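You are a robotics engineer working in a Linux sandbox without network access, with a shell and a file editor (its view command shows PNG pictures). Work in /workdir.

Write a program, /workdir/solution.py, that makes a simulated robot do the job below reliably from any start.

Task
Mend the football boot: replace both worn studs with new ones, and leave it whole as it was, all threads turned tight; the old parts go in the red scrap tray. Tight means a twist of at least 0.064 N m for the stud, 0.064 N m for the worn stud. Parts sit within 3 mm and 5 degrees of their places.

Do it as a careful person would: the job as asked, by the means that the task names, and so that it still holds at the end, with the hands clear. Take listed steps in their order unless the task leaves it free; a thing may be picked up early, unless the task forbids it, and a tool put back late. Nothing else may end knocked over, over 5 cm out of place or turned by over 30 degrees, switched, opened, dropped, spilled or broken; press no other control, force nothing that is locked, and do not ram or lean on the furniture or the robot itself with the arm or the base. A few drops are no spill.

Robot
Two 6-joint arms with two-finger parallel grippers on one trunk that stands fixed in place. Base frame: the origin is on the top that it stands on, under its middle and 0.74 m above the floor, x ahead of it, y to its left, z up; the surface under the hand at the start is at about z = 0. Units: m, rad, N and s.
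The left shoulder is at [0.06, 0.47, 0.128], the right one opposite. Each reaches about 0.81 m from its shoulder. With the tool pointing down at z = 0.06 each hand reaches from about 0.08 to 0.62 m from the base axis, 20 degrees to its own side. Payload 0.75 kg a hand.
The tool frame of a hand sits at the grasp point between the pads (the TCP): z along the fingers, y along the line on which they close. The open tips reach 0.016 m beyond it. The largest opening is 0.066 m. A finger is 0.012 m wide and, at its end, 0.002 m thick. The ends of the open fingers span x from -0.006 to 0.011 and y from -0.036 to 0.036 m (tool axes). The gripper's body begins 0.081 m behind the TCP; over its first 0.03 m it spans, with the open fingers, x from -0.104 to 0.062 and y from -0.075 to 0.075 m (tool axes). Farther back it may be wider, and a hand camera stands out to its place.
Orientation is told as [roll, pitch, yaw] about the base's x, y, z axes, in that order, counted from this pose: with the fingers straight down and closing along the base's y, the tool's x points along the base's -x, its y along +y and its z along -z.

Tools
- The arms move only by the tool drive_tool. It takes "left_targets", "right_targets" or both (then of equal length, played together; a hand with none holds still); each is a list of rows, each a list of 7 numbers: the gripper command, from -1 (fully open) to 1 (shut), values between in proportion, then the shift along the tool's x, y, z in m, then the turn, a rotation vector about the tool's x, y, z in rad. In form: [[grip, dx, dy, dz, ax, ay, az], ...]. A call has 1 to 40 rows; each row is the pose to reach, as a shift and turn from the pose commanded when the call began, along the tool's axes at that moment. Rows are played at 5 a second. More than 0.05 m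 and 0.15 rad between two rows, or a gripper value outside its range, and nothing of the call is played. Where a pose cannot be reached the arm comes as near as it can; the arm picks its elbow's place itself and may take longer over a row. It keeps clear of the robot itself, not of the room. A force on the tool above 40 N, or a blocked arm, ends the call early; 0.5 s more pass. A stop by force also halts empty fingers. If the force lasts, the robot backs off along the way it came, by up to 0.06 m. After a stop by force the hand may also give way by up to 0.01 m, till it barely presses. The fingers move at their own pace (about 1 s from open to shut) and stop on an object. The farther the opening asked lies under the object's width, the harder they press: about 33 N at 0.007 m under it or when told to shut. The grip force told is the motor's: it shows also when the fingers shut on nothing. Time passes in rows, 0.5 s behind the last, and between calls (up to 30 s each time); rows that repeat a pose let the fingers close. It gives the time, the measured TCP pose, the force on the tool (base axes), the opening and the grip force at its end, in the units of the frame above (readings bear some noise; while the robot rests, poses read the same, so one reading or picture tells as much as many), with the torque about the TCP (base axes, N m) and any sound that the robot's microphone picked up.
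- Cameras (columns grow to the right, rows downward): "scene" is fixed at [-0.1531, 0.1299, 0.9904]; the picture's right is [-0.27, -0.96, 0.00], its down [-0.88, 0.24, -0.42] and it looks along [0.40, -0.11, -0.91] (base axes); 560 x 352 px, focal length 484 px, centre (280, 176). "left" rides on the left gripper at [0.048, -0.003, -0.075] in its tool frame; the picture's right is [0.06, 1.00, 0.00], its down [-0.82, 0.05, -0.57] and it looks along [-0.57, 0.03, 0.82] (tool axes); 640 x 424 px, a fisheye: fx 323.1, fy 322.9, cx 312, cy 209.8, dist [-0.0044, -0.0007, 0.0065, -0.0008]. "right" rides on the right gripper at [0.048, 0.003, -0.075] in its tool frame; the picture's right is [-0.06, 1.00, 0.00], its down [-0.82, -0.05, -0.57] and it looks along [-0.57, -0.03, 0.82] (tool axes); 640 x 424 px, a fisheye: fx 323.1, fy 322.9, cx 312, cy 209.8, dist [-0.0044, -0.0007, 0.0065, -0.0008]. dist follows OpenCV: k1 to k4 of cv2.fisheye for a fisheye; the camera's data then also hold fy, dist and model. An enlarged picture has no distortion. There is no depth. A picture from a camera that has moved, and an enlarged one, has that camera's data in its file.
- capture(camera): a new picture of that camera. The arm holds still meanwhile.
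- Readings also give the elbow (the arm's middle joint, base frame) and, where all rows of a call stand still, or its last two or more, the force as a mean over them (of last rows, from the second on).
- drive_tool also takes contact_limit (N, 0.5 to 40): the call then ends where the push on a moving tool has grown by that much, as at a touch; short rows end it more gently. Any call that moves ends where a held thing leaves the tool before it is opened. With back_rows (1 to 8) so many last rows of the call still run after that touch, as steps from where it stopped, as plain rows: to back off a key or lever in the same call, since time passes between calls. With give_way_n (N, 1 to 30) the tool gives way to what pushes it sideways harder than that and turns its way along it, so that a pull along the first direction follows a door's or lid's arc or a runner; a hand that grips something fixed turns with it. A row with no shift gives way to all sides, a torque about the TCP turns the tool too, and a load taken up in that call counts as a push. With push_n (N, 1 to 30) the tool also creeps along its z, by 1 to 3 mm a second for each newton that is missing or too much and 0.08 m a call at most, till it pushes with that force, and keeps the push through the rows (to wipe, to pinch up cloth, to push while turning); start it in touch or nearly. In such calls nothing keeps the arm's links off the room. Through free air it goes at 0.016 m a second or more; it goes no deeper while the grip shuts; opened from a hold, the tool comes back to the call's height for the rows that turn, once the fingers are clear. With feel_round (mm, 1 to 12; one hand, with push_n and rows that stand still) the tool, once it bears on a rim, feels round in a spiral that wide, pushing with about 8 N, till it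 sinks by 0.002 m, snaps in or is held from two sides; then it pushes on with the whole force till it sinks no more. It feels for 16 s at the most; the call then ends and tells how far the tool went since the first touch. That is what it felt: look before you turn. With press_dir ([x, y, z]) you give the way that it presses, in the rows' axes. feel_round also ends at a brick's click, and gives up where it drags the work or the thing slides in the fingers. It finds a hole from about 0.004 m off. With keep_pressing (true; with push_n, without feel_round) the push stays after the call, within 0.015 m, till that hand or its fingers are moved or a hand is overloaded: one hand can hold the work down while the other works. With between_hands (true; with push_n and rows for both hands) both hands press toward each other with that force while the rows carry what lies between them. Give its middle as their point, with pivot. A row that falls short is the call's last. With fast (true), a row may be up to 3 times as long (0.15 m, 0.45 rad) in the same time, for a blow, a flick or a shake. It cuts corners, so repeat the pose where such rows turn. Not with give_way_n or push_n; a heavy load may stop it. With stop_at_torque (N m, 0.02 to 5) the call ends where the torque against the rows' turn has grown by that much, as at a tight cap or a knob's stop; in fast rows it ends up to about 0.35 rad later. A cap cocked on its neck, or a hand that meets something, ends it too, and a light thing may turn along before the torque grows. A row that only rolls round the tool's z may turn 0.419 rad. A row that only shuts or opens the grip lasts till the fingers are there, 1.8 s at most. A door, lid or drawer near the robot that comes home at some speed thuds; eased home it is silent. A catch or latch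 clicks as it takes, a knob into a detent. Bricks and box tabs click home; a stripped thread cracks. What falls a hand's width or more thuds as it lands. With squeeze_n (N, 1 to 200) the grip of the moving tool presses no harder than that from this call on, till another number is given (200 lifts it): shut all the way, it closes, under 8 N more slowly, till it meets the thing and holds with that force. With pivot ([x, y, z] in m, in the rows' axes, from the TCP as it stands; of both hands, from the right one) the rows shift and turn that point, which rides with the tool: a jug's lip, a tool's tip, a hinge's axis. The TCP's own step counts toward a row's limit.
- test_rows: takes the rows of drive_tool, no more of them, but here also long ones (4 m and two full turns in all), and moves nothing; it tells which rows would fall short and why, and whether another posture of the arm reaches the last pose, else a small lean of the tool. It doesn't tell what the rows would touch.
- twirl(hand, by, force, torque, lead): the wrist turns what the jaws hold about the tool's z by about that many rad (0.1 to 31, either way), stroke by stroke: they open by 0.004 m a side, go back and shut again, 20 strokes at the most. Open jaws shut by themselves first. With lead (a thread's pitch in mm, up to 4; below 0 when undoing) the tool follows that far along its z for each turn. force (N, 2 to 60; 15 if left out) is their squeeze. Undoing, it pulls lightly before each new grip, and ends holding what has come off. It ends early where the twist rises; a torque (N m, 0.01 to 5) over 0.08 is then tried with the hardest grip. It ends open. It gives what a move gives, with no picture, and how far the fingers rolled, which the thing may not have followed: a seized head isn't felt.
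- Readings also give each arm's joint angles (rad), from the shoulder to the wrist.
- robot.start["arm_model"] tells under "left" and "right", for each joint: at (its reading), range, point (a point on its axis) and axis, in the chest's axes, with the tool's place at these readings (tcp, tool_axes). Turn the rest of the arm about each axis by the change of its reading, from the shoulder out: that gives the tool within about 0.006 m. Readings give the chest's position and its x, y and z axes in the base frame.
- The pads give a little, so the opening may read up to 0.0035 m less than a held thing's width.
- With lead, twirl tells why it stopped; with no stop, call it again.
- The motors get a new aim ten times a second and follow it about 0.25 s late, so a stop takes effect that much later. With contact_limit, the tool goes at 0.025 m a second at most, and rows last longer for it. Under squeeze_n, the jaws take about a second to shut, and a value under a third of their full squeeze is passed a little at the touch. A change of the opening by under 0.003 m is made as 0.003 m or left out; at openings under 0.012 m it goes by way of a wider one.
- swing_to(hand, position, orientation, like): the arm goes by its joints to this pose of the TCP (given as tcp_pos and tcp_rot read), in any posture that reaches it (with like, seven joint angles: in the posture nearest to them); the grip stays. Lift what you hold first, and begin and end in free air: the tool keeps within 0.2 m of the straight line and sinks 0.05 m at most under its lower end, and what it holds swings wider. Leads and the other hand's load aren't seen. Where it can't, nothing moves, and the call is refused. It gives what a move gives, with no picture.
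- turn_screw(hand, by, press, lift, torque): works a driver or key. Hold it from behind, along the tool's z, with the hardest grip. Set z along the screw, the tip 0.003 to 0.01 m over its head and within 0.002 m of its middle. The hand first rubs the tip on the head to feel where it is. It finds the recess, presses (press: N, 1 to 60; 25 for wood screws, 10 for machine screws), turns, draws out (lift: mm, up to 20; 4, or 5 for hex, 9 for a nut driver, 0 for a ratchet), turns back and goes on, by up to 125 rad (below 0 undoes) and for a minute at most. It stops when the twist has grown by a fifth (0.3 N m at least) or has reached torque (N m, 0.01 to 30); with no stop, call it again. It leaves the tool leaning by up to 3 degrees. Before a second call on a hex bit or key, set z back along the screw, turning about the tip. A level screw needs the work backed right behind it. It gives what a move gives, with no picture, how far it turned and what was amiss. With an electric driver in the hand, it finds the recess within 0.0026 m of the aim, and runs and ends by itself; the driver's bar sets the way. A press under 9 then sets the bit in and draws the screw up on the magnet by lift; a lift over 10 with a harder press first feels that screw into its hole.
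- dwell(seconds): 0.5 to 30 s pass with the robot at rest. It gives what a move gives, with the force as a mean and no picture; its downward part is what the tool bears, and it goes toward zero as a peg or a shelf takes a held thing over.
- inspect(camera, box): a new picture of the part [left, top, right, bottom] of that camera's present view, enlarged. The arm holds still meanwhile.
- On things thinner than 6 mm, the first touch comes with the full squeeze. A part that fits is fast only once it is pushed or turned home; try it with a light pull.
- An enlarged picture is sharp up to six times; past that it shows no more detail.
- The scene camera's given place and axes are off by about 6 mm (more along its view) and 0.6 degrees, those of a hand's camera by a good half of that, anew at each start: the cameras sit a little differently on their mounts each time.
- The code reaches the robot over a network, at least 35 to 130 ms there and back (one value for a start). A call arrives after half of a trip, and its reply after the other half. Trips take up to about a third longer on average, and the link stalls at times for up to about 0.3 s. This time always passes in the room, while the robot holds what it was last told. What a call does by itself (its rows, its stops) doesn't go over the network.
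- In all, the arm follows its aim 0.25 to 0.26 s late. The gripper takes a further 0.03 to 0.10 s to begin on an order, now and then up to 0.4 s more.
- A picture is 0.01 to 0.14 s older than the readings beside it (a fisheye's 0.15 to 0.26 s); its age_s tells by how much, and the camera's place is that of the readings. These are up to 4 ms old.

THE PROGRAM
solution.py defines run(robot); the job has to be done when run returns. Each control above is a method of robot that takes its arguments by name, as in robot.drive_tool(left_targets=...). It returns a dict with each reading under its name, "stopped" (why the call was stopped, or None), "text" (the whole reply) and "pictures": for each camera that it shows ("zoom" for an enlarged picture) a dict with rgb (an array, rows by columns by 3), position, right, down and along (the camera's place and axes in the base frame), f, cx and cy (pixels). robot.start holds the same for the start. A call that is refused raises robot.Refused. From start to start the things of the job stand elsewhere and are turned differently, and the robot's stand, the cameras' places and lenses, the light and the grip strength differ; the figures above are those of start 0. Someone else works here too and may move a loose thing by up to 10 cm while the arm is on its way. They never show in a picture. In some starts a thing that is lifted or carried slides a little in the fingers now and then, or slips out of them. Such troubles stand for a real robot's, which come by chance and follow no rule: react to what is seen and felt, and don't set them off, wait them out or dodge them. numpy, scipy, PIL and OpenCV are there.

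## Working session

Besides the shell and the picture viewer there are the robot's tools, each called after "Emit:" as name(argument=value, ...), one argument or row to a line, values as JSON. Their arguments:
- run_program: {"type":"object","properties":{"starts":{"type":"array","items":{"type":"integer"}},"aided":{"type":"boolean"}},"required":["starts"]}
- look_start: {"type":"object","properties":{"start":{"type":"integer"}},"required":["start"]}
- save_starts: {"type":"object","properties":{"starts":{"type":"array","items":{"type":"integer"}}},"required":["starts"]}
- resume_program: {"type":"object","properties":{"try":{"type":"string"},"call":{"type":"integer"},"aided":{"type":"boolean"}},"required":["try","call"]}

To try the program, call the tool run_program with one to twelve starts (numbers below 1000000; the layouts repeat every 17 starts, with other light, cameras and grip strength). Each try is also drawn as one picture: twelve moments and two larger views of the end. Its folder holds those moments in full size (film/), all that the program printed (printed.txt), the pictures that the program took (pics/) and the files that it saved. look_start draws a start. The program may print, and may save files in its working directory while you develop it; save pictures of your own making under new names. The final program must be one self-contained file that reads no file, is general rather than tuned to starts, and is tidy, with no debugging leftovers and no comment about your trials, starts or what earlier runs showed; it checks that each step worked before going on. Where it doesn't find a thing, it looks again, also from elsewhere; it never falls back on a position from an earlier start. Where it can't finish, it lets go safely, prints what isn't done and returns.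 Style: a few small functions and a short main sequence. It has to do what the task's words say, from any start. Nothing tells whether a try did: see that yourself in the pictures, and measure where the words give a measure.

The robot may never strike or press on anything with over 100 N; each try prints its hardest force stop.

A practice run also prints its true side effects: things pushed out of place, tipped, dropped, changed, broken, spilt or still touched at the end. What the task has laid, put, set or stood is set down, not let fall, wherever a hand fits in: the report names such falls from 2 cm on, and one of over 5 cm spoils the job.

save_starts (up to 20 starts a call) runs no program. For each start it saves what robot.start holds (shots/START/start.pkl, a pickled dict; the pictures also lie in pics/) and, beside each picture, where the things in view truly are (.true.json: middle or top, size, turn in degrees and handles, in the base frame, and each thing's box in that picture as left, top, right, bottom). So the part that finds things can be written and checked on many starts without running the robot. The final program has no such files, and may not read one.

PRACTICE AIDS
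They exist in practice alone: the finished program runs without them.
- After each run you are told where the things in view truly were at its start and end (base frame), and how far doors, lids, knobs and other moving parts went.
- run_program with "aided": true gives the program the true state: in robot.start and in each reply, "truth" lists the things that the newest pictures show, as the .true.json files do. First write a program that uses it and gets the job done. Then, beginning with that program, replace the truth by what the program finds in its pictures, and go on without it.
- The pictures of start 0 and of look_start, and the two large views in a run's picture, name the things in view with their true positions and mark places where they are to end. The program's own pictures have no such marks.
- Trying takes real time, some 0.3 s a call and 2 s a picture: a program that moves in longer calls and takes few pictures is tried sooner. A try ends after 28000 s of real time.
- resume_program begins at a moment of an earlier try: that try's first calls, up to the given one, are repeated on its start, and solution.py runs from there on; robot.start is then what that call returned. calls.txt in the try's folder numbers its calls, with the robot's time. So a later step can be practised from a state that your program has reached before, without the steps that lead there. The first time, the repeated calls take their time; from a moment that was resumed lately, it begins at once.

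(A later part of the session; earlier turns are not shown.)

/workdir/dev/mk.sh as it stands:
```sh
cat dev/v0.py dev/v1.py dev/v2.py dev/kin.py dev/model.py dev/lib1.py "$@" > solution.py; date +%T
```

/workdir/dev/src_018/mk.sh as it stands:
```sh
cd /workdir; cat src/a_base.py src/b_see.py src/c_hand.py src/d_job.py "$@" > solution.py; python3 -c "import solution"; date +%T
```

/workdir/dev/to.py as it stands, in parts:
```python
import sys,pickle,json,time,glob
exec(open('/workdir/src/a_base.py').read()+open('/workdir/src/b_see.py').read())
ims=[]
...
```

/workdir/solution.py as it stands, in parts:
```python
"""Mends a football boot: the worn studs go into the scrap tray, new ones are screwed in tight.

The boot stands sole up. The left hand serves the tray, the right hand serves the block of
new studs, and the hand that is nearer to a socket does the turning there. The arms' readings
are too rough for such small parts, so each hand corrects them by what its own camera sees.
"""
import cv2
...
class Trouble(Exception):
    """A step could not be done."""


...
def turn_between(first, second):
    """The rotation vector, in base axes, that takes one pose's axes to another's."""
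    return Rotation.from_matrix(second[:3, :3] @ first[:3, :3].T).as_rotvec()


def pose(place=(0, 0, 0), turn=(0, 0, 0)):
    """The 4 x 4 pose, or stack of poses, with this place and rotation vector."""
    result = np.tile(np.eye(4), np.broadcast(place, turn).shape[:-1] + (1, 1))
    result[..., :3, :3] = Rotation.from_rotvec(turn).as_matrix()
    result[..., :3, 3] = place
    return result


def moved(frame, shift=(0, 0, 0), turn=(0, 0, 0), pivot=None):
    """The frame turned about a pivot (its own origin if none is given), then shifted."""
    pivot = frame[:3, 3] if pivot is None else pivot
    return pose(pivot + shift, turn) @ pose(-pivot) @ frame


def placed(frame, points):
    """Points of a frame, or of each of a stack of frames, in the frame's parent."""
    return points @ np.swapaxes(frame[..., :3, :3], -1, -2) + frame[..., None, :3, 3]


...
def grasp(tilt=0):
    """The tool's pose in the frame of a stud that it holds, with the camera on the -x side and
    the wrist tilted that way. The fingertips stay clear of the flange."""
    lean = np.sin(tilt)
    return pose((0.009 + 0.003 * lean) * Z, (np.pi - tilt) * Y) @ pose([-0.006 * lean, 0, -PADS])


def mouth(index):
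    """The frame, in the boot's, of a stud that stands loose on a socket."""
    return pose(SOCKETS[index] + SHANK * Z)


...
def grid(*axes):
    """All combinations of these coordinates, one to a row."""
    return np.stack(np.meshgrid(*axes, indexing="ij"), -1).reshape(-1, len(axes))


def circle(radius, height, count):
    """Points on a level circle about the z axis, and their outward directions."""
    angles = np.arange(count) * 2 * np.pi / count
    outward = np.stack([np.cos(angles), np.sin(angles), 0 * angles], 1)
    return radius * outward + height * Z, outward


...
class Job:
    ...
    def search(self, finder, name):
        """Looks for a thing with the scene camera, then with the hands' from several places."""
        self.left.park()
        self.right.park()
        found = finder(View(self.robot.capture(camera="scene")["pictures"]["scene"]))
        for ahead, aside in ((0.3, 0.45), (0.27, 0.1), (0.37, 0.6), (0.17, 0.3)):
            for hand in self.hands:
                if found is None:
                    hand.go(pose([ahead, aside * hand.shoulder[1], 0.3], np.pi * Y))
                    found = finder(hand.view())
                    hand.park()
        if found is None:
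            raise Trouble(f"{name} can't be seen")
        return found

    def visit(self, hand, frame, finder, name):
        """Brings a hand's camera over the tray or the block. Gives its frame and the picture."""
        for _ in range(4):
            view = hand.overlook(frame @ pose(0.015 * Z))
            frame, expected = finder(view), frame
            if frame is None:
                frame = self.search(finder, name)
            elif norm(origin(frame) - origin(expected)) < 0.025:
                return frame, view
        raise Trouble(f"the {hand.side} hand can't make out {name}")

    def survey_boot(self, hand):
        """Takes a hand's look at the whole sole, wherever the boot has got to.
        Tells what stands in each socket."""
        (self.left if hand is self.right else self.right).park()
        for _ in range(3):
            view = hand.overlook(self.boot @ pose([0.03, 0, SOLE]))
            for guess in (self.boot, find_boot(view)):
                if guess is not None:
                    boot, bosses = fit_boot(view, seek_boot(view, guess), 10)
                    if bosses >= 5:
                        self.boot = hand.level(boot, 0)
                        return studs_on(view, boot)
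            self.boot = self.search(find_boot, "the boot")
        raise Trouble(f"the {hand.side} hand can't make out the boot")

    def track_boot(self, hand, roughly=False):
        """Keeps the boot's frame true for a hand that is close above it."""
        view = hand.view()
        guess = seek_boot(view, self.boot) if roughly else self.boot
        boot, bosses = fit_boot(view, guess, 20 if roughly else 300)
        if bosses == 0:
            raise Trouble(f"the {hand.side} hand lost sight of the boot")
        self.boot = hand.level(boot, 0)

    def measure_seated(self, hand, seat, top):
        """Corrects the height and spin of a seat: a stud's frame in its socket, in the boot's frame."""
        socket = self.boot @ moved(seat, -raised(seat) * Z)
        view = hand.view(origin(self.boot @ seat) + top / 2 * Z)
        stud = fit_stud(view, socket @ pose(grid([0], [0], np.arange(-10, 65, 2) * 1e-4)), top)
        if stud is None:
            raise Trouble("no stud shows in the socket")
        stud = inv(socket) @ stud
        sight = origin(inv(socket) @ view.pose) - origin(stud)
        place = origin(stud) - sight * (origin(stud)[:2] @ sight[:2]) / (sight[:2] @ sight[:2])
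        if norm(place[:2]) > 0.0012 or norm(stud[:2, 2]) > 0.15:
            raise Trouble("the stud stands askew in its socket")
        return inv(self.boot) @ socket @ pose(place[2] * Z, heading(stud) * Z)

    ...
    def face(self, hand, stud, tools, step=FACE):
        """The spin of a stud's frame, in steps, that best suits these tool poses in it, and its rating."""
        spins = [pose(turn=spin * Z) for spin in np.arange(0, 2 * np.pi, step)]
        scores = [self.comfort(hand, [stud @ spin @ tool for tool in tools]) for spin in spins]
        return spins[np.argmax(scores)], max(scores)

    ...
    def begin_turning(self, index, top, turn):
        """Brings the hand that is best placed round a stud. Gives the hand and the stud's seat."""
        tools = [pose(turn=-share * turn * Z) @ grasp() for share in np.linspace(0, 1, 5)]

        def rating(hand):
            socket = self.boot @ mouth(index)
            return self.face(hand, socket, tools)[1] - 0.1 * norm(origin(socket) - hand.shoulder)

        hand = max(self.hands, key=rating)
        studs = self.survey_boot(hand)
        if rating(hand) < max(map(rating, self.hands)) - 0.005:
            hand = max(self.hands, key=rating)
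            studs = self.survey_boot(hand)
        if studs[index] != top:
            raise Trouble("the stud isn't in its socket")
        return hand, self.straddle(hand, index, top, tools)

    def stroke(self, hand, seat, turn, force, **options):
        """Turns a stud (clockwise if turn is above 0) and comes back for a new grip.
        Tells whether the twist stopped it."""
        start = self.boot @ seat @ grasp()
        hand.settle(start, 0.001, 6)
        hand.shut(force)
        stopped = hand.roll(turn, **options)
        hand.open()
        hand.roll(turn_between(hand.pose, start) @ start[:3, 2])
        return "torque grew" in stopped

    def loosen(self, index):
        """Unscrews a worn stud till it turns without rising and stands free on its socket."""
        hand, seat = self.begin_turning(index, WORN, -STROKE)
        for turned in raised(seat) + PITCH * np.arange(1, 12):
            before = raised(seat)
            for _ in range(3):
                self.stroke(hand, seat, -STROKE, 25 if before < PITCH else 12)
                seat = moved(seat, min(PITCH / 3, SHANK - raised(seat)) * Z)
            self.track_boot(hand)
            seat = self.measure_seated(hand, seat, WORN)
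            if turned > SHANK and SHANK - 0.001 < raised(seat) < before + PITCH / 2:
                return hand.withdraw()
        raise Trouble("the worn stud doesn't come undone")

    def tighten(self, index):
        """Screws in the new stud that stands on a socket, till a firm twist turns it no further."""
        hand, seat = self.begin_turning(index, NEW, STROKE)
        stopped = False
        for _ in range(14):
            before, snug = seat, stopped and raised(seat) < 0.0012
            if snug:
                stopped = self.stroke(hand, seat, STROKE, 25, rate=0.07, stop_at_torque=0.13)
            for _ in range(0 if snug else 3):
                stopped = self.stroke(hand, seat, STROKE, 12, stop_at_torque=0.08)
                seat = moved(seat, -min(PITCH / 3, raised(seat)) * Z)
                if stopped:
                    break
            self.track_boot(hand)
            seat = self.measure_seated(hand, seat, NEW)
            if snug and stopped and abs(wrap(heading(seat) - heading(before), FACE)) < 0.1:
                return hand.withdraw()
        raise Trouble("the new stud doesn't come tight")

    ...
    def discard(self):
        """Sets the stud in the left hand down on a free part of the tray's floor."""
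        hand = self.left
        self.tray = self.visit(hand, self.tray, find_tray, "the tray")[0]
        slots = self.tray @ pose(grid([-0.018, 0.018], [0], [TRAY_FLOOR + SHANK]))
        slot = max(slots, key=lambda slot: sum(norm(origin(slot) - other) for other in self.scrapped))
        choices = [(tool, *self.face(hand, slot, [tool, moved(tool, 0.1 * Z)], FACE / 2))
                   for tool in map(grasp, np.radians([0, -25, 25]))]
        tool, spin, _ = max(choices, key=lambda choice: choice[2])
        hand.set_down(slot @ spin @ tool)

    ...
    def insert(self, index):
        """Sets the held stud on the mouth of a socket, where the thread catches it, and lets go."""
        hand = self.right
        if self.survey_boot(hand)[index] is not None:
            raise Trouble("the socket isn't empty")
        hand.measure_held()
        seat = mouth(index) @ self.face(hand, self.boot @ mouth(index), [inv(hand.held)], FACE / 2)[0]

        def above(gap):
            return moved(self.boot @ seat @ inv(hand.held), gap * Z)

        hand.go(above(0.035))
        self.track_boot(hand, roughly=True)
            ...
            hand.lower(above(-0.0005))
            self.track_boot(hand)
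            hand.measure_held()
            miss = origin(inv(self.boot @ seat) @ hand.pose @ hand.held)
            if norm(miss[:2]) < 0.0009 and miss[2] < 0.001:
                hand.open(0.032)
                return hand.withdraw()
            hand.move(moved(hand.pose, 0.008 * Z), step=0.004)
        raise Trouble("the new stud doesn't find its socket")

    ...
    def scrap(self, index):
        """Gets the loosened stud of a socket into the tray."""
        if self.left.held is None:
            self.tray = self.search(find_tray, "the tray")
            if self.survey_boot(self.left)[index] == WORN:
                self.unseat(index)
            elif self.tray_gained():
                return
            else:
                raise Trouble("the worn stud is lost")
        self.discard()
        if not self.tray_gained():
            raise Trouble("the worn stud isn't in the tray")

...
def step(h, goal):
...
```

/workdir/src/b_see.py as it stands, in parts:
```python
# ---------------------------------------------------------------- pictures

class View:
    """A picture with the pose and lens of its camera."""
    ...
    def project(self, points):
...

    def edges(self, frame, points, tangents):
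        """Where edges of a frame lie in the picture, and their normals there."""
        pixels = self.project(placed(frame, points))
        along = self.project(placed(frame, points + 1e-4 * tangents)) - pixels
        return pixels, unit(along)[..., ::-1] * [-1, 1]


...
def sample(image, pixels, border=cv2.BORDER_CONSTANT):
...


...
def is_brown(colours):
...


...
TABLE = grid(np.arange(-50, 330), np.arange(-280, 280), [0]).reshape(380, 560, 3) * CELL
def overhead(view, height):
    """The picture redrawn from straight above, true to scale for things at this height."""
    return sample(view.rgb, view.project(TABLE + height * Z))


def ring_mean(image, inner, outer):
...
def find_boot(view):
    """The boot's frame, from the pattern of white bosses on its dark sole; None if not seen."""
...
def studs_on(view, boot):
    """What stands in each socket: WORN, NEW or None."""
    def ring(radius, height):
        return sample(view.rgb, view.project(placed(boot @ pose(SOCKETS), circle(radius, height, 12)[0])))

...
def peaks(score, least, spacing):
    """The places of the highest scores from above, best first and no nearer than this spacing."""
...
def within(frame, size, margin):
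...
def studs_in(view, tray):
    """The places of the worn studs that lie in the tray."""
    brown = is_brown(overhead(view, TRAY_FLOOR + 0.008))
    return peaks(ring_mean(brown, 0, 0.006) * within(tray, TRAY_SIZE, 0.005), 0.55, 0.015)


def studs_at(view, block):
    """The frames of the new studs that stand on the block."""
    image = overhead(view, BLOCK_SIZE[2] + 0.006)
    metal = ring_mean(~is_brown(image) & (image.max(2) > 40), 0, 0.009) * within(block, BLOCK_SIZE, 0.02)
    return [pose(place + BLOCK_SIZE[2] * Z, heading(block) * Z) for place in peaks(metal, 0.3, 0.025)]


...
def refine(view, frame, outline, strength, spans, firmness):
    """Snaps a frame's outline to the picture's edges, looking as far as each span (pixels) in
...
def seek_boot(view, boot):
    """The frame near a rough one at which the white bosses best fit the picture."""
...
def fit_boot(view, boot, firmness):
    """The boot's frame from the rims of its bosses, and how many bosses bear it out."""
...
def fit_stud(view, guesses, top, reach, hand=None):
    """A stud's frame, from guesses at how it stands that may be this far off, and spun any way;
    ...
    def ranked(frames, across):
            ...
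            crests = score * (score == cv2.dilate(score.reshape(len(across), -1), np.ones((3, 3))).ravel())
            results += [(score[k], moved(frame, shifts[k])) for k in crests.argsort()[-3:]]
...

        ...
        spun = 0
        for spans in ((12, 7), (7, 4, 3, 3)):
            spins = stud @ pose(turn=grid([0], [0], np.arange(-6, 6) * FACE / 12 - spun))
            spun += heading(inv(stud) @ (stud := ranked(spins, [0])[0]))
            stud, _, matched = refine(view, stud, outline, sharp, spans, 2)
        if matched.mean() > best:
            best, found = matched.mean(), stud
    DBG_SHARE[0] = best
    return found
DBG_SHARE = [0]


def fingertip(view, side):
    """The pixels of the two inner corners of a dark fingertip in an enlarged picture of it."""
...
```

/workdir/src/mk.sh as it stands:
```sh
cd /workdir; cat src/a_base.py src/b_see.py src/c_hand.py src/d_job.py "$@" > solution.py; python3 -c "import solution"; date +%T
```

```bash
cd /workdir && cat > src/a_base.py <<'EOF'
"""Mends a football boot: the worn studs go into the scrap tray, new ones are screwed in tight.

The boot stands sole up. The left hand serves the tray, the right hand serves the block of
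new studs, and the hand that is nearer to a socket does the turning there. The arms' readings
are too rough for such small parts, so each hand corrects them by what its own camera sees.
"""
from contextlib import suppress

import cv2
import numpy as np
from numpy.linalg import inv, norm, solve
from scipy.optimize import least_squares
from scipy.spatial.transform import Rotation

X, Y, Z = np.eye(3)

# The boot's frame lies on the table, with x towards the heel. Each socket sits in a white boss.
SOLE = 0.148
SOCKETS = np.array([[0.101, 0.021, SOLE], [0.101, -0.021, SOLE], [-0.015, 0.028, SOLE],
                    [-0.015, -0.028, SOLE], [-0.065, 0.028, SOLE], [-0.065, -0.026, SOLE]])
BOSS_RADIUS, BOSS_HEIGHT = 0.013, 0.0056
BOOT_SPINE, BOOT_RADIUS = 0.085, 0.05
BLOCK_SIZE = np.array([0.11, 0.07, 0.03])
TRAY_SIZE = np.array([0.11, 0.09, 0.025])
TRAY_FLOOR = 0.004

# A stud's frame lies under its flange, with z along its axis and x through a face of its hexagon.
NEW, WORN = 0.018, 0.0145  # how high each kind stands
MIDDLE = 0.0065 * Z
SHANK = 0.005
PITCH = 0.0008
FACE = np.pi / 3
STROKE = 2 * FACE

PADS = 0.0115 * Z  # where the fingertips hold a stud, in the tool's frame
GAPE = 0.028  # the opening that fits round a stud
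TILTS = np.radians([0, 20, 30, 40])  # grips that can set a stud on a socket
SIDEWAYS = np.radians([-90, -75, 75, 90])  # grips for a stud that lies on its side
TRANSIT = 0.23  # the height at which a hand clears everything, also with a stud in it
WALL_AHEAD, WALL_LEFT = 0.52, 0.485  # how far the gripper and the elbow may go
PLAY = np.array([0.003, 0.017, 0.009, 0.004, 0.004, 0.0001])  # how far friction holds each joint back


class Trouble(Exception):
    """A step could not be done."""


# ---------------------------------------------------------------- geometry

def pose(place=(0, 0, 0), turn=(0, 0, 0)):
    """The 4 x 4 pose, or stack of poses, with this place and rotation vector."""
    result = np.tile(np.eye(4), np.broadcast(place, turn).shape[:-1] + (1, 1))
    result[..., :3, :3] = Rotation.from_rotvec(turn).as_matrix()
    result[..., :3, 3] = place
    return result


def origin(frame):
    return frame[:3, 3]


def heading(frame):
    return np.arctan2(-frame[0, 1], frame[1, 1])


def leaning(frame):
    return np.arctan2(norm(frame[:2, 2]), frame[2, 2])


def moved(frame, shift=(0, 0, 0), turn=(0, 0, 0), pivot=None):
    """The frame turned about a pivot (its own origin if none is given), then shifted."""
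    pivot = origin(frame) if pivot is None else pivot
    return pose(pivot + shift, turn) @ pose(-pivot) @ frame


def placed(frame, points):
    """Points of a frame, or of each of a stack of frames, in the frame's parent."""
    return points @ np.swapaxes(frame[..., :3, :3], -1, -2) + frame[..., None, :3, 3]


def turn_between(first, second):
    """The rotation vector, in base axes, that takes one pose's axes to another's."""
    return Rotation.from_matrix(second[:3, :3] @ first[:3, :3].T).as_rotvec()


def gap_between(first, second):
    """The shift and the turn that take one pose to another."""
    return np.r_[origin(second) - origin(first), turn_between(first, second)]


def unit(vectors):
    return vectors / (norm(vectors, axis=-1, keepdims=True) + 1e-12)


def wrap(angle, period=2 * np.pi):
    return (angle + period / 2) % period - period / 2


def grid(*axes):
    """All combinations of these coordinates, one to a row."""
    return np.stack(np.meshgrid(*axes, indexing="ij"), -1).reshape(-1, len(axes))


def circle(radius, height, count):
    """Points on a level circle about the z axis, and their outward directions."""
    angles = np.arange(count) * 2 * np.pi / count
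    outward = np.stack([np.cos(angles), np.sin(angles), 0 * angles], 1)
    return radius * outward + height * Z, outward


# The outer corners of the gripper's body and of its fingertips, in the tool's frame.
GRIPPER = np.vstack([grid([-0.03, 0.03], [-0.075, -0.04, 0.04, 0.075], [-0.081, -0.111]),
                     grid([-0.115, -0.07], [-0.025, 0.025], [-0.081, -0.111]),
                     grid([0.062], [-0.012, 0.012], [-0.062, -0.111])])
FINGERTIPS = grid([-0.005, 0.0082], [-GAPE / 2, GAPE / 2], [0.0155])


def grasp(tilt=0):
    """The tool's pose in the frame of a stud that it holds, with the camera on the -x side and
    the wrist tilted that way. The fingertips stay clear of the flange."""
    tool = pose(turn=(np.pi - tilt) * Y) @ pose(-PADS - 0.006 * max(np.sin(tilt), 0) * X)
    return moved(tool, (0.005 - placed(tool, FINGERTIPS)[:, 2].min()) * Z)


def tipped(lean, yaw=0):
    """The frame of a stud that rests on a surface, leaning this far, in the surface's frame."""
    return pose(0.002 * Z, yaw * Z) @ pose(MIDDLE, lean * Y) @ pose(-MIDDLE)


# A loose stud comes to rest upright, on its shank and its flange, or on its flange and its side.
RESTS = np.array([tipped(lean, 2 * np.pi * k / count)
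                  for lean, count in ((0, 1), (0.6, 24), (1.83, 36)) for k in range(count)])


def mouth(index):
    """The frame, in the boot's, of a stud that stands loose on a socket."""
    return pose(SOCKETS[index] + SHANK * Z)


def raised(seat):
    """How high a stud stands above the sole, given its seat: its frame in the boot's."""
    return seat[2, 3] - SOLE


def astray(seat, index):
    """Whether a stud stands beside a socket rather than in it."""
    return norm((origin(seat) - SOCKETS[index])[:2]) > 0.0012


EOF
python3 - <<'EOF'
import re
p='/workdir/src/b_see.py'; s=open(p).read()
s=s.replace('''    def edges(self, frame, points, tangents):''','''    def colours(self, points):
        return sample(self.rgb, self.project(points))

    def edges(self, frame, points, tangents):''')
s=s.replace("return sample(view.rgb, view.project(TABLE + height * Z))","return view.colours(TABLE + height * Z)")
s=s.replace("return sample(view.rgb, view.project(placed(boot @ pose(SOCKETS), circle(radius, height, 12)[0])))","return view.colours(placed(boot @ pose(SOCKETS), circle(radius, height, 12)[0]))")
s=s.replace('''    """The frames of the new studs that stand on the block."""''','''    """The spots on the block where new studs are."""''')
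s=s.replace('''within(block, BLOCK_SIZE, 0.02)
    return [pose(place + BLOCK_SIZE[2] * Z, heading(block) * Z) for place in peaks(metal, 0.3, 0.025)]
''','''within(block, BLOCK_SIZE, 0.016)
    return [pose(place + BLOCK_SIZE[2] * Z) for place in peaks(metal, 0.3, 0.025)]


def studs_fallen(view, top):
    """The spots on the bare table where something like a stud of this kind lies."""
    image = overhead(view, 0.008)
    edges = cv2.morphologyEx(np.log(image + 20), cv2.MORPH_GRADIENT, np.ones((2, 2))).max(2) > 0.15
    patches = cv2.morphologyEx(np.uint8(edges), cv2.MORPH_CLOSE, np.ones((3, 3)))
    shade, brown = image.min(2), is_brown(image)
    bare = ring_mean((shade > 0.4 * np.percentile(shade[shade > 0], 75)) & ~brown, 0.015, 0.021) > 0.8
    fitting = bare & ((ring_mean(brown, 0, 0.008) > 0.3) == (top == WORN))
    sizes, middles = cv2.connectedComponentsWithStats(patches)[2:]
    return [pose(TABLE[i, j]) for (*_, width, length, area), (j, i) in zip(sizes, middles.astype(int))
            if area > 65 and max(width, length) < 20 and fitting[i, j]]
''')
s=s.replace('''    DBG_SHARE[0] = best
    return found
DBG_SHARE = [0]
''','''    return found
''')
s=s.replace('''            spins = stud @ pose(turn=grid([0], [0], np.arange(-6, 6) * FACE / 12 - spun))
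            spun += heading(inv(stud) @ (stud := ranked(spins, [0])[0]))
            stud, _, matched = refine(view, stud, outline, sharp, spans, 2)
''','''            turned = ranked(stud @ pose(turn=grid([0], [0], np.arange(-6, 6) * FACE / 12 - spun)), [0])[0]
            spun += heading(inv(stud) @ turned)
            stud, _, matched = refine(view, turned, outline, sharp, spans, 2)
''')
s=s.rstrip('\n')+'\n\n\n'
open(p,'w').write(s)
EOF
cat > src/c_hand.py <<'EOF'
# ---------------------------------------------------------------- a hand

class Hand:
    """One arm with its gripper and camera. Poses are its readings, levelled by what it has seen."""

    def __init__(self, robot, side):
        self.robot, self.side = robot, side
        model = robot.start["arm_model"][side]
        shoulder, elbow, wrist = np.array(model["point"])[[1, 3, 5]]
        self.shoulder = shoulder + robot.start["chest position"]
        self.link = (norm(elbow - shoulder) + norm(wrist - elbow)) / 2
        self.length = norm(model["tcp"] - wrist)
        self.home = pose(self.shoulder * Y + [0.3, 0, 0.29], np.pi * Y)
        self.grip, self.slant, self.rise, self.mount = -1, np.zeros(3), 0, np.zeros(3)
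        self.lead = np.zeros(6)  # how far each joint's command is ahead of the joint
        self.held = None  # the frame, in the tool's, of the stud that is being carried
        self.take(robot.start)
        self.camera = View(robot.start["pictures"][side])
        self.camera.pose = inv(self.read) @ self.camera.pose

    def take(self, reply):
        """Notes a reply's readings; tells why the call was stopped, if it was."""
        turn = Rotation.from_euler("xyz", reply[self.side + "_tcp_rot"]).as_rotvec()
        self.read = pose(reply[self.side + "_tcp_pos"], turn) @ pose(turn=np.pi * Y)
        self.opening = reply[self.side + "_opening"]
        return reply["stopped"] or ("out of reach" if "out of reach" in reply["text"] else "")

    @property
    def pose(self):
        return moved(self.read, self.rise * Z, self.slant)

    @property
    def eye(self):
        return origin(self.pose @ pose(-self.mount) @ self.camera.pose)

    # ------------------------------------------------------------ seeing

    def level(self, frame):
        """Corrects the readings by a seen frame that truly stands upright on the table."""
        slant = np.cross(frame[:3, 2], Z)
        frame = moved(frame, turn=slant, pivot=origin(self.pose))
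        self.slant, self.rise = self.slant + slant, self.rise - frame[2, 3]
        return pose([*frame[:2, 3], 0], heading(frame) * Z)

    def view(self, point=None, width=0.036):
        """A picture of the hand's camera; enlarged to this width about a point, if one is given."""
        self.take(self.robot.dwell(seconds=0.5))
        if point is None:
            view = View(self.robot.capture(camera=self.side)["pictures"][self.side])
        else:
            half = self.camera.focal[0] * width / 2 / norm(point - self.eye)
            size = np.array(self.camera.rgb.shape[1::-1])
            middle = self.camera.project(origin(inv(self.pose) @ pose(point)) + self.mount)
            middle = np.clip(middle, half, size - half)
            box = [int(edge) for edge in (*(middle - half), *(middle + half))]
            view = View(self.robot.inspect(camera=self.side, box=box)["pictures"]["zoom"])
        view.pose = self.pose @ pose(-self.mount) @ inv(self.read) @ view.pose
        return view

    def overlook(self, frame, distance):
        """A picture of a frame's origin from above, with its x axis across the picture."""
        middle = self.bearing(frame) / 2
        yaw = middle + wrap(heading(frame) + np.pi / 2 - middle, np.pi)
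        self.go(self.reachable(pose(origin(frame), yaw * Z) @ pose(distance * Z, np.pi * Y), distance * Z))
        return self.view()

    def calibrate(self):
        """Finds how the camera sits on its mount, from the fingertips seen against the bare table."""
        self.open(0.066)
        for ahead, aside in ((0.3, 0.85), (0.34, 0.7), (0.27, 0.6), (0.36, 0.9)):
            self.go(pose([ahead, aside * self.shoulder[1], 0.25], np.pi * Y))
            sightings = []
            for side in (1, -1):
                corners = placed(self.pose, grid([0.0082, -0.0019], [-side * self.opening / 2], [0.0155]))
                view = self.view(corners[0])
                sightings.append((view, corners, fingertip(view, side)))
            result = least_squares(lambda shift: np.ravel(
                [view.project(corners + self.pose[:3, :3] @ shift * 1e-3) - seen
                 for view, corners, seen in sightings]), np.zeros(3))
            if np.abs(result.fun).max() < 8:
                self.mount = self.mount + result.x * 1e-3
                return self.park()
        raise Trouble(f"the {self.side} camera can't make out its fingertips")

    def measure(self, guesses, top, reach):
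        """A stud's frame, from guesses that may be this far off. Looks again, and wider, if need be."""
        middle = placed(guesses, top / 2 * Z).mean((0, 1))
        for wider in (0, 0.003, 0.006):
            view = self.view(middle, 0.031 + 2 * (reach + wider))
            stud = fit_stud(view, guesses, top, reach + wider, None if self.held is None else self)
            if stud is not None:
                return stud
        raise Trouble("the stud doesn't show clearly")

    def measure_held(self):
        """Corrects the frame of the new stud between the fingers, where it may have slid or swung."""
        swings = np.arange(-0.4, 0.41, 0.05)[:, None] * Y
        stud = self.measure(self.pose @ moved(self.held, turn=swings, pivot=PADS), NEW, 0.004)
        self.held = inv(self.pose) @ stud

    # ------------------------------------------------------------ the arm's shape

    def bearing(self, frame):
        """The direction from the shoulder to a frame."""
        return np.arctan2(*(origin(frame) - self.shoulder)[1::-1])

    def swivel(self, goal):
        """How far the wrist is rolled from the middle of its range at a pose."""
        return wrap(heading(goal) - self.bearing(goal))

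    def joints(self, read):
        """Where the elbow and the wrist are, counted from the shoulder, when this pose is read."""
        wrist = origin(read) - self.length * read[:3, 2] - self.shoulder
        upward = unit(Z - unit(wrist) * unit(wrist)[2])
        return wrist / 2 + upward * np.sqrt(max(self.link ** 2 - wrist @ wrist / 4, 1e-4)), wrist

    def jacobian(self, tip):
        """How each joint shifts a point of the tool and turns the tool. The wrist counts as a ball joint."""
        elbow, wrist = self.joints(self.read)
        level = unit(np.cross(wrist, Z))
        axes = np.array([Z, level, level, level, np.cross(level, Z), Z])
        levers = origin(self.read @ pose(tip)) - self.shoulder - [0 * Z, 0 * Z, elbow, wrist, wrist, wrist]
        return np.c_[np.cross(axes, levers), axes].T

    def slack(self, goal):
        """The least margin at a pose: of the arm's reach, of the wrist's bend, and to the walls."""
        read = moved(goal, -self.rise * Z, -self.slant)
        elbow, wrist = self.joints(read)
        bend = np.arccos(unit(wrist - elbow) @ read[:3, 2])
        return min(1.97 * self.link - norm(wrist), norm(wrist[:2]) - 0.14,
                   0.15 * (0.87 - abs(bend - 1.25)), WALL_LEFT - (self.shoulder + elbow)[1],
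                   WALL_AHEAD - placed(read, GRIPPER)[:, 0].max())

    def reachable(self, goal, tip=PADS):
        """The pose, leaning about a point of the tool as far as the arm needs."""
        axis = unit(np.cross(origin(goal) - self.shoulder, Z))
        for angle in sorted(np.arange(-60, 61) * 0.02, key=abs):
            leant = moved(goal, turn=angle * axis, pivot=origin(goal @ pose(tip)))
            if self.slack(leant) > 0:
                return leant
        raise Trouble(f"the {self.side} hand can't reach that far")

    # ------------------------------------------------------------ moving

    def drive(self, rows, **options):
        """Plays rows of shifts and turns in the tool's axes; tells why it was stopped, if it was."""
        aim = self.read @ pose(rows[-1][:3], rows[-1][3:])
        rows = [[float(value) for value in (self.grip, *row)] for row in rows]
        stopped = self.take(self.robot.drive_tool(**{self.side + "_targets": rows}, **options))
        shortfall = solve(self.jacobian(0 * Z), gap_between(self.read, aim))
        self.lead = np.clip(self.lead + shortfall, -PLAY, PLAY) * (not stopped)
        return stopped

    def path(self, goal, step):
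        """Rows for the straight way to a pose, rolling the way that the wrist's range allows."""
        start, shift = self.pose, origin(goal) - origin(self.pose)
        swing = unit(np.cross(start[:3, 2], goal[:3, 2])) * leaning(inv(start) @ goal)
        roll = turn_between(moved(start, turn=swing), goal) @ goal[:3, 2]
        allowed = self.swivel(start) + self.bearing(start) - self.swivel(goal) - self.bearing(goal)
        roll = allowed + wrap(roll - allowed)
        count = int(max(norm(shift) / step, np.hypot(roll, norm(swing)) / 0.125)) + 1
        shares = np.arange(1, count + 1)[:, None] / count
        return moved(start, shares * shift, shares * swing) @ pose(turn=shares * roll * Z)

    def follow(self, path, **options):
        """Moves through these poses; tells why it was stopped, if it was."""
        rows = [[*(origin(row) - origin(self.pose)) @ self.read[:3, :3],
                 *turn_between(self.pose, row) @ self.pose[:3, :3]] for row in path]
        return self.drive(rows + rows[-1:], **options)

    def move(self, goal, step=0.035, **options):
        """Moves to a pose by steps no longer than this; tells why it was stopped, if it was."""
        path = self.path(self.reachable(goal), step)
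        halfway = path[len(path) // 2]
        if len(path) > 22 or (len(path) > 3 and self.slack(halfway) < -0.004):
            return self.move(halfway, step, **options) or self.move(goal, step, **options)
        return self.follow(path, **options)

    def go(self, goal):
        """Goes to a pose over the top of everything."""
        path = [goal]
        if norm((origin(goal) - origin(self.pose))[:2]) > 0.03:
            path = [moved(end, (TRANSIT - end[2, 3]) * Z) for end in (self.pose, goal)
                    if end[2, 3] < TRANSIT - 0.01] + path
        for waypoint in path:
            if self.move(waypoint):
                raise Trouble(f"the {self.side} hand was stopped on its way")

    def park(self):
        if norm(origin(self.home) - origin(self.pose)) > 0.03:
            self.go(self.home)

    def nudge(self, goal, tip=PADS):
        """One short move of a point of the tool, with as much more as the joints need to break free.
        The shoulder sticks most, so it stays still where a slight lean of the tool does as well."""
        jacobian, gap = self.jacobian(tip), gap_between(self.pose @ pose(tip), goal @ pose(tip))
        gap[2] *= abs(gap[2]) > 0.0012
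        steps, lean = solve(jacobian, gap), solve(jacobian, np.r_[0, 0, 0, jacobian[3:, 1]])
        if abs(steps[1]) < 0.022 * abs(lean[1]):
            steps -= lean * steps[1] / lean[1]
        steps += 0.8 * np.abs(np.tanh(4 * steps / PLAY)) * (np.sign(steps) * PLAY - self.lead)
        shift, turn = np.split(jacobian @ steps, 2)
        return self.follow(self.path(moved(self.pose, shift, turn, origin(self.pose @ pose(tip))), 0.008))

    def settle(self, goal, tolerance=0.0006):
        """Creeps up on a pose till the pads, or the held stud, are this near to it sideways."""
        tip = PADS if self.held is None else origin(self.held)
        goal = self.reachable(goal, tip)
        for spare in np.linspace(0, 0.0008, 17):
            gap = gap_between(self.pose @ pose(tip), goal @ pose(tip))
            if (norm(gap[:2]) < tolerance + spare and abs(gap[2]) < 0.0013 + tolerance / 3 + spare
                    and norm(gap[3:]) < 0.03 + 30 * spare):
                return
            if self.nudge(goal, tip):
                raise Trouble(f"the {self.side} hand met something")
        raise Trouble(f"the {self.side} hand doesn't come to rest where it should")

    def lower(self, goal):
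        """Sinks the held stud the last few millimetres to a pose, without dragging what it meets."""
        for share in (1, 0.5, 0.3, 0.3):
            gap = origin(goal @ self.held) - origin(self.pose @ self.held)
            if gap[2] > -0.0013 or self.nudge(moved(self.pose, gap * [share, share, 1]), origin(self.held)):
                return

    def withdraw(self):
        self.nudge(moved(self.pose, 0.01 * Z))
        self.move(moved(self.pose, 0.02 * Z), step=0.008)

    def roll(self, angle, rate=0.4, **options):
        """Rolls about the tool's z; tells why it was stopped, if it was."""
        count = int(abs(angle) / rate) + 1
        return self.drive([[0, 0, 0, 0, 0, angle * min(k / count, 1)] for k in range(1, count + 2)],
                          **options)

    # ------------------------------------------------------------ gripping

    def open(self, width=GAPE):
        self.grip, self.held = max(1 - width / 0.033, -1), None
        self.drive(np.zeros((2, 6)))

    def shut(self, force):
        self.grip = 1
        self.drive(np.zeros((2, 6)), squeeze_n=force)
        if self.opening < 0.0105:
            raise Trouble(f"the {self.side} hand didn't get hold of the stud")

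    def pick(self, stud, tool):
        """Grips a stud with the tool at this pose in its frame and lifts it a little.
        Gives its frame in the tool's."""
        self.settle(stud @ tool)
        self.shut(20)
        held = inv(self.pose) @ stud
        if self.nudge(moved(self.pose, 0.01 * Z)):
            raise Trouble("the stud can't be lifted")
        return held

    def set_down(self, goal):
        """Lowers the held stud till it touches, which it should do at this pose, and lets go."""
        self.settle(moved(goal, 0.025 * Z), 0.003)
        for early in np.arange(6) * 0.003:
            self.move(moved(goal, -0.015 * Z), step=0.003, contact_limit=5)
            if self.pose[2, 3] < goal[2, 3] + early:
                break
        self.open()
        self.withdraw()

    def back_off(self):
        """Gets clear of the work, keeping hold only of a stud that is being carried."""
        self.take(self.robot.dwell(seconds=0.5))
        if self.held is None or self.opening < 0.004:
            self.open()
        self.slant, self.rise = np.zeros(3), 0
        if self.pose[2, 3] < TRANSIT:
            self.withdraw()


EOF
cat > src/d_job.py <<'EOF'
# ---------------------------------------------------------------- the job

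class Job:
    def __init__(self, robot):
        self.robot = robot
        self.left, self.right = self.hands = Hand(robot, "left"), Hand(robot, "right")
        self.boot = self.tray = None
        self.worn = []  # the sockets that have to be mended
        self.scrapped = []  # where the worn studs lie in the tray

    def park(self):
        self.left.park()
        self.right.park()

    # ------------------------------------------------------------ looking

    def search(self, finder, name):
        """Looks for a thing with the scene camera, then with the hands' from several places."""
        self.park()
        found = finder(View(self.robot.capture(camera="scene")["pictures"]["scene"]))
        for ahead, aside in ((0.3, 0.45), (0.27, 0.1), (0.37, 0.6), (0.17, 0.3)):
            for hand in self.hands:
                if found is None:
                    hand.go(pose([ahead, aside * hand.shoulder[1], 0.3], np.pi * Y))
                    found = finder(hand.view())
                    hand.park()
        if found is None:
            raise Trouble(f"{name} can't be seen")
        return found

    def visit(self, hand, finder, name, frame=None):
        """Brings a hand's camera over a thing on the table. Gives its frame and the picture."""
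        for _ in range(4):
            expected = self.search(finder, name) if frame is None else frame
            view = hand.overlook(expected, 0.19)
            frame = finder(view)
            if frame is not None and norm(origin(frame) - origin(expected)) < 0.035:
                return frame, view
        raise Trouble(f"the {hand.side} hand can't make out {name}")

    def survey_boot(self, hand):
        """Takes a hand's look at the whole sole, wherever the boot has got to.
        Tells what stands in each socket."""
        (self.left if hand is self.right else self.right).park()
        for _ in range(3):
            view = hand.overlook(self.boot @ pose([0.03, 0, SOLE]), 0.14)
            for guess in (self.boot, find_boot(view)):
                if guess is not None:
                    boot, bosses = fit_boot(view, seek_boot(view, guess), 10)
                    if bosses >= 5:
                        self.boot = hand.level(boot)
                        return studs_on(view, boot)
            self.boot = self.search(find_boot, "the boot")
        raise Trouble(f"the {hand.side} hand can't make out the boot")

    def track_boot(self, hand, roughly=False):
        """Keeps the boot's frame true for a hand that is close above it."""
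        view = hand.view()
        guess = seek_boot(view, self.boot) if roughly else self.boot
        boot, bosses = fit_boot(view, guess, 20 if roughly else 300)
        if bosses == 0:
            raise Trouble(f"the {hand.side} hand lost sight of the boot")
        self.boot = hand.level(boot)

    def measure_seat(self, hand, index, seat, top):
        """Corrects the seat of the stud at a socket. The picture tells best on which line of sight
        it lies: there it stands either on the socket's axis or, on its shank, beside it."""
        guesses = pose(SOCKETS[index] + grid([0], [0], [0.0005, 0.0025, 0.0045]), heading(seat) * Z)
        stud = inv(self.boot) @ hand.measure(self.boot @ guesses, top, 0.0025)
        seen = origin(stud) - SOCKETS[index]
        sight = unit(origin(inv(self.boot) @ pose(hand.eye)) - origin(stud))
        to_axis = -(seen[:2] @ sight[:2]) / (sight[:2] @ sight[:2])
        to_top = (SHANK - seen[2]) / sight[2]
        inside, beside = (pose(origin(stud) + depth * sight, heading(stud) * Z) for depth in (to_axis, to_top))
        if astray(inside, index) or abs(to_top) + 0.0005 < abs(to_axis):
            if abs(to_top) > 0.003 or leaning(stud) > 0.15:
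                raise Trouble("the stud stands askew")
            return beside
        return pose(SOCKETS[index] + raised(inside) * Z, heading(stud) * Z)

    def tray_gained(self):
        """Tells whether the tray holds more studs than it was known to."""
        self.tray, view = self.visit(self.left, find_tray, "the tray", self.tray)
        before, self.scrapped = self.scrapped, max(self.scrapped, studs_in(view, self.tray), key=len)
        return len(self.scrapped) > len(before)

    def find_fallen(self, hand, top):
        """The frame of a stud of this kind that has fallen on the table."""
        others = []

        def finder(view):
            spots = [spot for spot in studs_fallen(view, top)
                     if self.face(hand, spot, [grasp(TILTS[1])], FACE / 2)[1] > -0.03
                     and all(norm(origin(spot) - other) > 0.03 for other in others)]
            return min(spots, key=lambda spot: norm(origin(spot) - origin(hand.pose)), default=None)

        for _ in range(3):
            spot = self.visit(hand, finder, "the fallen stud")[0]
            with suppress(Trouble):
                return hand.measure(spot @ RESTS, top, 0.006)
            others.append(origin(spot))
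        raise Trouble("the fallen stud can't be found")

    def find_new(self):
        """The frame of a new stud: one on the block if there is any, else one that has fallen."""
        block, view = self.visit(self.right, find_block, "the block")
        for spot in studs_at(view, block):
            with suppress(Trouble):
                return self.right.measure(spot @ RESTS, NEW, 0.006)
        return self.find_fallen(self.right, NEW)

    # ------------------------------------------------------------ choosing poses

    def comfort(self, hand, goals, floor):
        """Rates tool poses by the least room that is left: to the boot, to the trunk, to the things
        on the table, under the fingertips and in reach."""
        points = placed(goals, GRIPPER).reshape(-1, 3)
        along, across, up = placed(inv(self.boot), points).T
        beside = np.hypot(np.maximum(np.abs(along) - BOOT_SPINE, 0), across) - BOOT_RADIUS
        room = min(np.maximum(beside, up - SOLE - NEW).min(), norm(points[:, :2], axis=1).min() - 0.03,
                   up.min() - 0.035, 5 * (placed(goals, FINGERTIPS)[..., 2].min() - floor - 0.001),
                   0.02, *map(hand.slack, goals))
        swivel = max(abs(hand.swivel(goal)) for goal in goals)
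        return room - 0.004 * swivel - (swivel > 2.8) - 0.01 * norm(goals[:, :2, 2], axis=1).max()

    def face(self, hand, stud, tools, step=FACE):
        """The spin of a stud's frame, in steps, that best suits these tool poses in it, and its rating."""
        floor = (stud @ pose(MIDDLE))[2, 3] - 0.008
        spins = pose(turn=grid([0], [0], np.arange(0, 2 * np.pi, step)))
        scores = [self.comfort(hand, stud @ spin @ tools, floor) for spin in spins]
        return spins[np.argmax(scores)], max(scores)

    # ------------------------------------------------------------ working at a socket

    def straddle(self, hand, index, top, tools):
        """Brings the open fingers round the stud at a socket, as the first of these tool poses.
        Gives the stud's seat."""
        seat = mouth(index)
        hand.open()
        for gap in (0.04, 0.022):
            seat = seat @ self.face(hand, self.boot @ seat, tools)[0]
            hand.go(moved(self.boot @ seat @ tools[0], gap * Z))
            self.track_boot(hand, roughly=True)
            seat = self.measure_seat(hand, index, seat, top)
        for gap in (0.018, 0.003):
            hand.settle(moved(self.boot @ seat @ tools[0], gap * Z), 0.0015)
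            self.track_boot(hand)
        return seat

    def begin_turning(self, index, top, turn):
        """Brings the hand that is best placed round a stud. Gives the hand and the stud's seat."""
        tools = [pose(turn=-share * turn * Z) @ grasp() for share in np.linspace(0, 1, 5)]

        def rating(hand):
            socket = self.boot @ mouth(index)
            return self.face(hand, socket, tools)[1] - 0.1 * norm(origin(socket) - hand.shoulder)

        hand = max(self.hands, key=rating)
        studs = self.survey_boot(hand)
        if rating(hand) < max(map(rating, self.hands)) - 0.005:
            hand = max(self.hands, key=rating)
            studs = self.survey_boot(hand)
        if studs[index] != top:
            raise Trouble("the stud isn't in its socket")
        return hand, self.straddle(hand, index, top, tools)

    def stroke(self, hand, seat, turn, force, **options):
        """Turns a stud (clockwise if turn is above 0) and comes back for a new grip.
        Tells whether the twist stopped it."""
        start = self.boot @ seat @ moved(grasp(), 0.0005 * Z)
        hand.settle(start, 0.001)
        hand.shut(force)
        stopped = hand.roll(turn, **options)
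        hand.open()
        hand.roll(turn_between(hand.pose, start) @ start[:3, 2])
        return "torque grew" in stopped

    def loosen(self, index):
        """Unscrews a worn stud till it stands free on its socket. It is seen to rise most of the way;
        the last turns are counted."""
        hand, seat = self.begin_turning(index, WORN, -STROKE)
        nearly, undone = SHANK - 0.0012, 0
        for _ in range(24):
            undone = raised(seat) if raised(seat) < nearly else max(undone, nearly)
            if undone > SHANK + PITCH / 2 or astray(seat, index):
                return hand.withdraw()
            for _ in range(3 if undone < nearly - 0.0005 else 1):
                self.stroke(hand, seat, -STROKE, 25 if undone < PITCH else 12)
                seat = moved(seat, min(PITCH / 3, SHANK - raised(seat)) * Z)
                undone += PITCH / 3
            self.track_boot(hand)
            seat = self.measure_seat(hand, index, seat, WORN)
        raise Trouble("the worn stud doesn't come undone")

    def tighten(self, index):
        """Screws in the new stud that stands on a socket, till a firm twist turns it no further."""
        hand, seat = self.begin_turning(index, NEW, STROKE)
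        stopped = False
        for _ in range(14):
            if astray(seat, index):
                hand.withdraw()
                self.unseat(self.right, index, NEW)
                raise Trouble("the new stud has missed its socket")
            before, snug = seat, stopped and raised(seat) < 0.0012
            if snug:
                stopped = self.stroke(hand, seat, STROKE, 25, rate=0.07, stop_at_torque=0.13)
            for _ in range(0 if snug else 3):
                stopped = self.stroke(hand, seat, STROKE, 12, stop_at_torque=0.08)
                seat = moved(seat, -min(PITCH / 3, raised(seat)) * Z)
                if stopped:
                    break
            self.track_boot(hand)
            seat = self.measure_seat(hand, index, seat, NEW)
            if snug and stopped and abs(wrap(heading(seat) - heading(before), FACE)) < 0.1:
                return hand.withdraw()
        raise Trouble("the new stud doesn't come tight")

    # ------------------------------------------------------------ carrying studs

    def unseat(self, hand, index, top):
        """Takes a loose stud off a socket, making sure that the boot doesn't come along."""
        self.survey_boot(hand)
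        tool = max(map(grasp, TILTS), key=lambda tool: self.face(hand, self.boot @ mouth(index), [tool])[1])
        seat = self.straddle(hand, index, top, [tool])
        held, rise = hand.pick(self.boot @ seat, tool), hand.rise
        self.track_boot(hand)
        if hand.rise < rise - 0.003:
            raise Trouble("the stud still hangs in its thread")
        hand.held = held

    def pick_up(self, hand, stud, top, socket=None):
        """Picks up a loose stud; if a socket is given and the stud allows, with a grip that suits it."""
        upright, lying, choices = leaning(stud) < 0.3, leaning(stud) > 1.2, []
        for tool in map(grasp, SIDEWAYS if lying else TILTS):
            spin, here = self.face(hand, stud, [tool, tool @ pose(-0.05 * Z)], FACE if upright else FACE / 6)
            there = here if lying or socket is None else self.face(hand, socket, [tool], FACE / 2)[1]
            choices.append((min(here, there) + 0.1 * (here + there), here, stud @ spin, tool))
        _, here, stud, tool = max(choices, key=lambda choice: choice[0])
        if here < -0.04:
            raise Trouble("the hand has no room to get at the stud")
        hand.open()
        hand.go(stud @ tool @ pose(-0.06 * Z))
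        for gap, reach in ((0.045, 0.009), (0.022, 0.004), (0.004, 0.003)):
            hand.settle(stud @ tool @ pose(-gap * Z), gap / 20 + 0.001)
            seen = hand.measure(stud @ pose(turn=grid([-0.07, 0, 0.07], [-0.07, 0, 0.07], [0])), top, reach)
            stud = seen if upright else seen @ pose(turn=heading(inv(seen) @ stud) * Z)
        hand.held = hand.pick(stud, tool)

    def put_down(self, hand, spot, lean, is_surface=None):
        """Sets the held stud down, leaning no more than this, on a spot that has the right colour."""
        tools = [tipped(angle) @ inv(hand.held) for angle in np.linspace(-lean, lean, 11)]
        choices = [(*self.face(hand, spot, [tool, moved(tool, 0.1 * Z)], FACE / 2), tool) for tool in tools]
        spin, _, tool = max(choices, key=lambda choice: choice[1])
        hand.go(moved(spot @ spin @ tool, 0.035 * Z))
        if is_surface and is_surface(hand.view().colours(placed(spot, circle(0.015, 0, 24)[0]))).mean() < 0.2:
            raise Trouble("the place for the stud has moved")
        hand.set_down(spot @ spin @ tool)

    def discard(self):
        """Sets the stud in the left hand down on a free part of the tray's floor."""
        self.tray = self.visit(self.left, find_tray, "the tray", self.tray)[0]
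        spots = self.tray @ pose(grid([-0.018, 0.018], [0], [TRAY_FLOOR]))
        spot = max(spots, key=lambda spot: sum(norm(origin(spot) - other) for other in self.scrapped))
        self.put_down(self.left, spot, 1.75, is_red)

    def fetch(self, index):
        """Gets a new stud into the right hand, held so that it can be set on this socket.
        One that is held from the side is first stood up on the block."""
        hand = self.right
        for _ in range(3):
            if hand.held is None:
                self.pick_up(hand, self.find_new(), NEW, self.boot @ mouth(index))
            if np.pi - leaning(hand.held) < 1:
                return
            block = self.visit(hand, find_block, "the block")[0]
            self.put_down(hand, block @ pose(BLOCK_SIZE[2] * Z), 0.7, is_brown)
        raise Trouble("the new stud doesn't stay standing")

    def insert(self, index):
        """Sets the held stud on the mouth of a socket, where the thread catches it, and lets go."""
        hand = self.right
        if self.survey_boot(hand)[index] is not None:
            raise Trouble("the socket isn't empty")
        hand.measure_held()
        seat = mouth(index) @ self.face(hand, self.boot @ mouth(index), [inv(hand.held)], FACE / 2)[0]

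        def above(gap):
            return moved(self.boot @ seat @ inv(hand.held), gap * Z)

        hand.go(above(0.035))
        self.track_boot(hand, roughly=True)
        hand.measure_held()
        hand.settle(above(0.014), 0.002)
        self.track_boot(hand)
        for _ in range(5):
            hand.settle(above(0.006), 0.001)
            self.track_boot(hand)
            hand.measure_held()
            hand.settle(above(0.004))
            hand.lower(above(-0.001))
            self.track_boot(hand)
            hand.measure_held()
            miss = origin(inv(self.boot @ seat) @ hand.pose @ hand.held)
            if norm(miss[:2]) < 0.0009 and miss[2] < 0.001:
                hand.open(0.032)
                return hand.withdraw()
            hand.nudge(moved(hand.pose, 0.008 * Z))
        raise Trouble("the new stud doesn't find its socket")

    # ------------------------------------------------------------ the steps

    def prepare(self):
        """Calibrates the hands' cameras, finds the boot and tells its worn studs by their colour."""
        for hand in self.hands:
            hand.calibrate()
        self.boot = self.search(find_boot, "the boot")
        for hand in self.hands:
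            worn = [index for index, stud in enumerate(self.survey_boot(hand)) if stud == WORN]
            if len(worn) == 2:
                self.worn = worn
                return
        raise Trouble("the two worn studs can't be told from the others")

    def remove(self, index):
        """Gets the worn stud of a socket into the tray, from wherever it is by now."""
        if self.left.held is None:
            if self.survey_boot(self.left)[index] == WORN:
                self.loosen(index)
                self.tray = self.search(find_tray, "the tray")
                self.unseat(self.left, index, WORN)
            elif self.tray_gained():
                return
            else:
                self.pick_up(self.left, self.find_fallen(self.left, WORN), WORN)
        self.discard()
        if not self.tray_gained():
            raise Trouble("the worn stud isn't in the tray")

    def renew(self, index):
        """Gets a new stud into an empty socket, and turns it tight."""
        if self.right.held is not None or self.survey_boot(self.right)[index] is None:
            self.fetch(index)
            self.insert(index)
        self.tighten(index)

    def check(self):
        """Takes a last look at the sole."""
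        if self.survey_boot(self.right) != [NEW] * len(SOCKETS):
            raise Trouble("not every socket holds a good stud")

    def attempt(self, aim, step, *arguments):
        """Does a step; where it goes wrong, backs off and begins it again. If that doesn't help,
        puts down what the hands hold and tells what isn't done."""
        troubles = (Trouble, self.robot.Refused)
        for _ in range(5):
            try:
                return step(*arguments)
            except troubles as trouble:
                reason = str(trouble)
            for hand in self.hands:
                with suppress(*troubles):
                    hand.back_off()
        print(f"Not done: {aim} ({reason})")
        for hand in self.hands:
            if hand.held is not None:
                with suppress(*troubles):
                    self.put_down(hand, pose(origin(hand.home) * [1, 0.9, 0]), 1.75)


def run(robot):
    job = Job(robot)
    job.attempt("the whole job", job.prepare)
    for index in job.worn:
        job.attempt("putting a worn stud in the tray", job.remove, index)
        job.attempt("screwing a new stud in tight", job.renew, index)
    if job.worn:
        job.attempt("leaving the boot whole", job.check)
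    job.attempt("taking the hands clear", job.park)
EOF
sh src/mk.sh; python3 - <<'EOF'
import sys; sys.path.insert(0,'/workdir')
from solution import *
np.set_printoptions(precision=1,suppress=True)
for t in (0,20,30,40,75,90,-75,-90):
    g=grasp(np.radians(t)); print(t, origin(g@pose(PADS))*1e3, placed(g,FINGERTIPS)[::2]*1e3)
EOF
```

```text
12:31:25
0 [0. 0. 9.] [[  5.  -14.    5. ]
 [ -8.2 -14.    5. ]]
20 [ 1.9  0.  11.6] [[  8.  -14.    9.5]
 [ -4.4 -14.    5. ]]
30 [ 2.6  0.  12.6] [[  8.9 -14.   11.6]
 [ -2.5 -14.    5. ]]
40 [ 3.   0.  13.3] [[  9.4 -14.   13.5]
 [ -0.8 -14.    5. ]]
75 [ 1.5  0.  14. ] [[  6.7 -14.   17.8]
 [  3.2 -14.    5. ]]
90 [-0.   0.  13.2] [[  4.  -14.   18.2]
 [  4.  -14.    5. ]]
-75 [ 0.   0.  10.9] [[ -2.6 -14.    5. ]
 [ -6.  -14.   17.8]]
-90 [ 0.  0. 10.] [[ -4.  -14.    5. ]
 [ -4.  -14.   18.2]]
```

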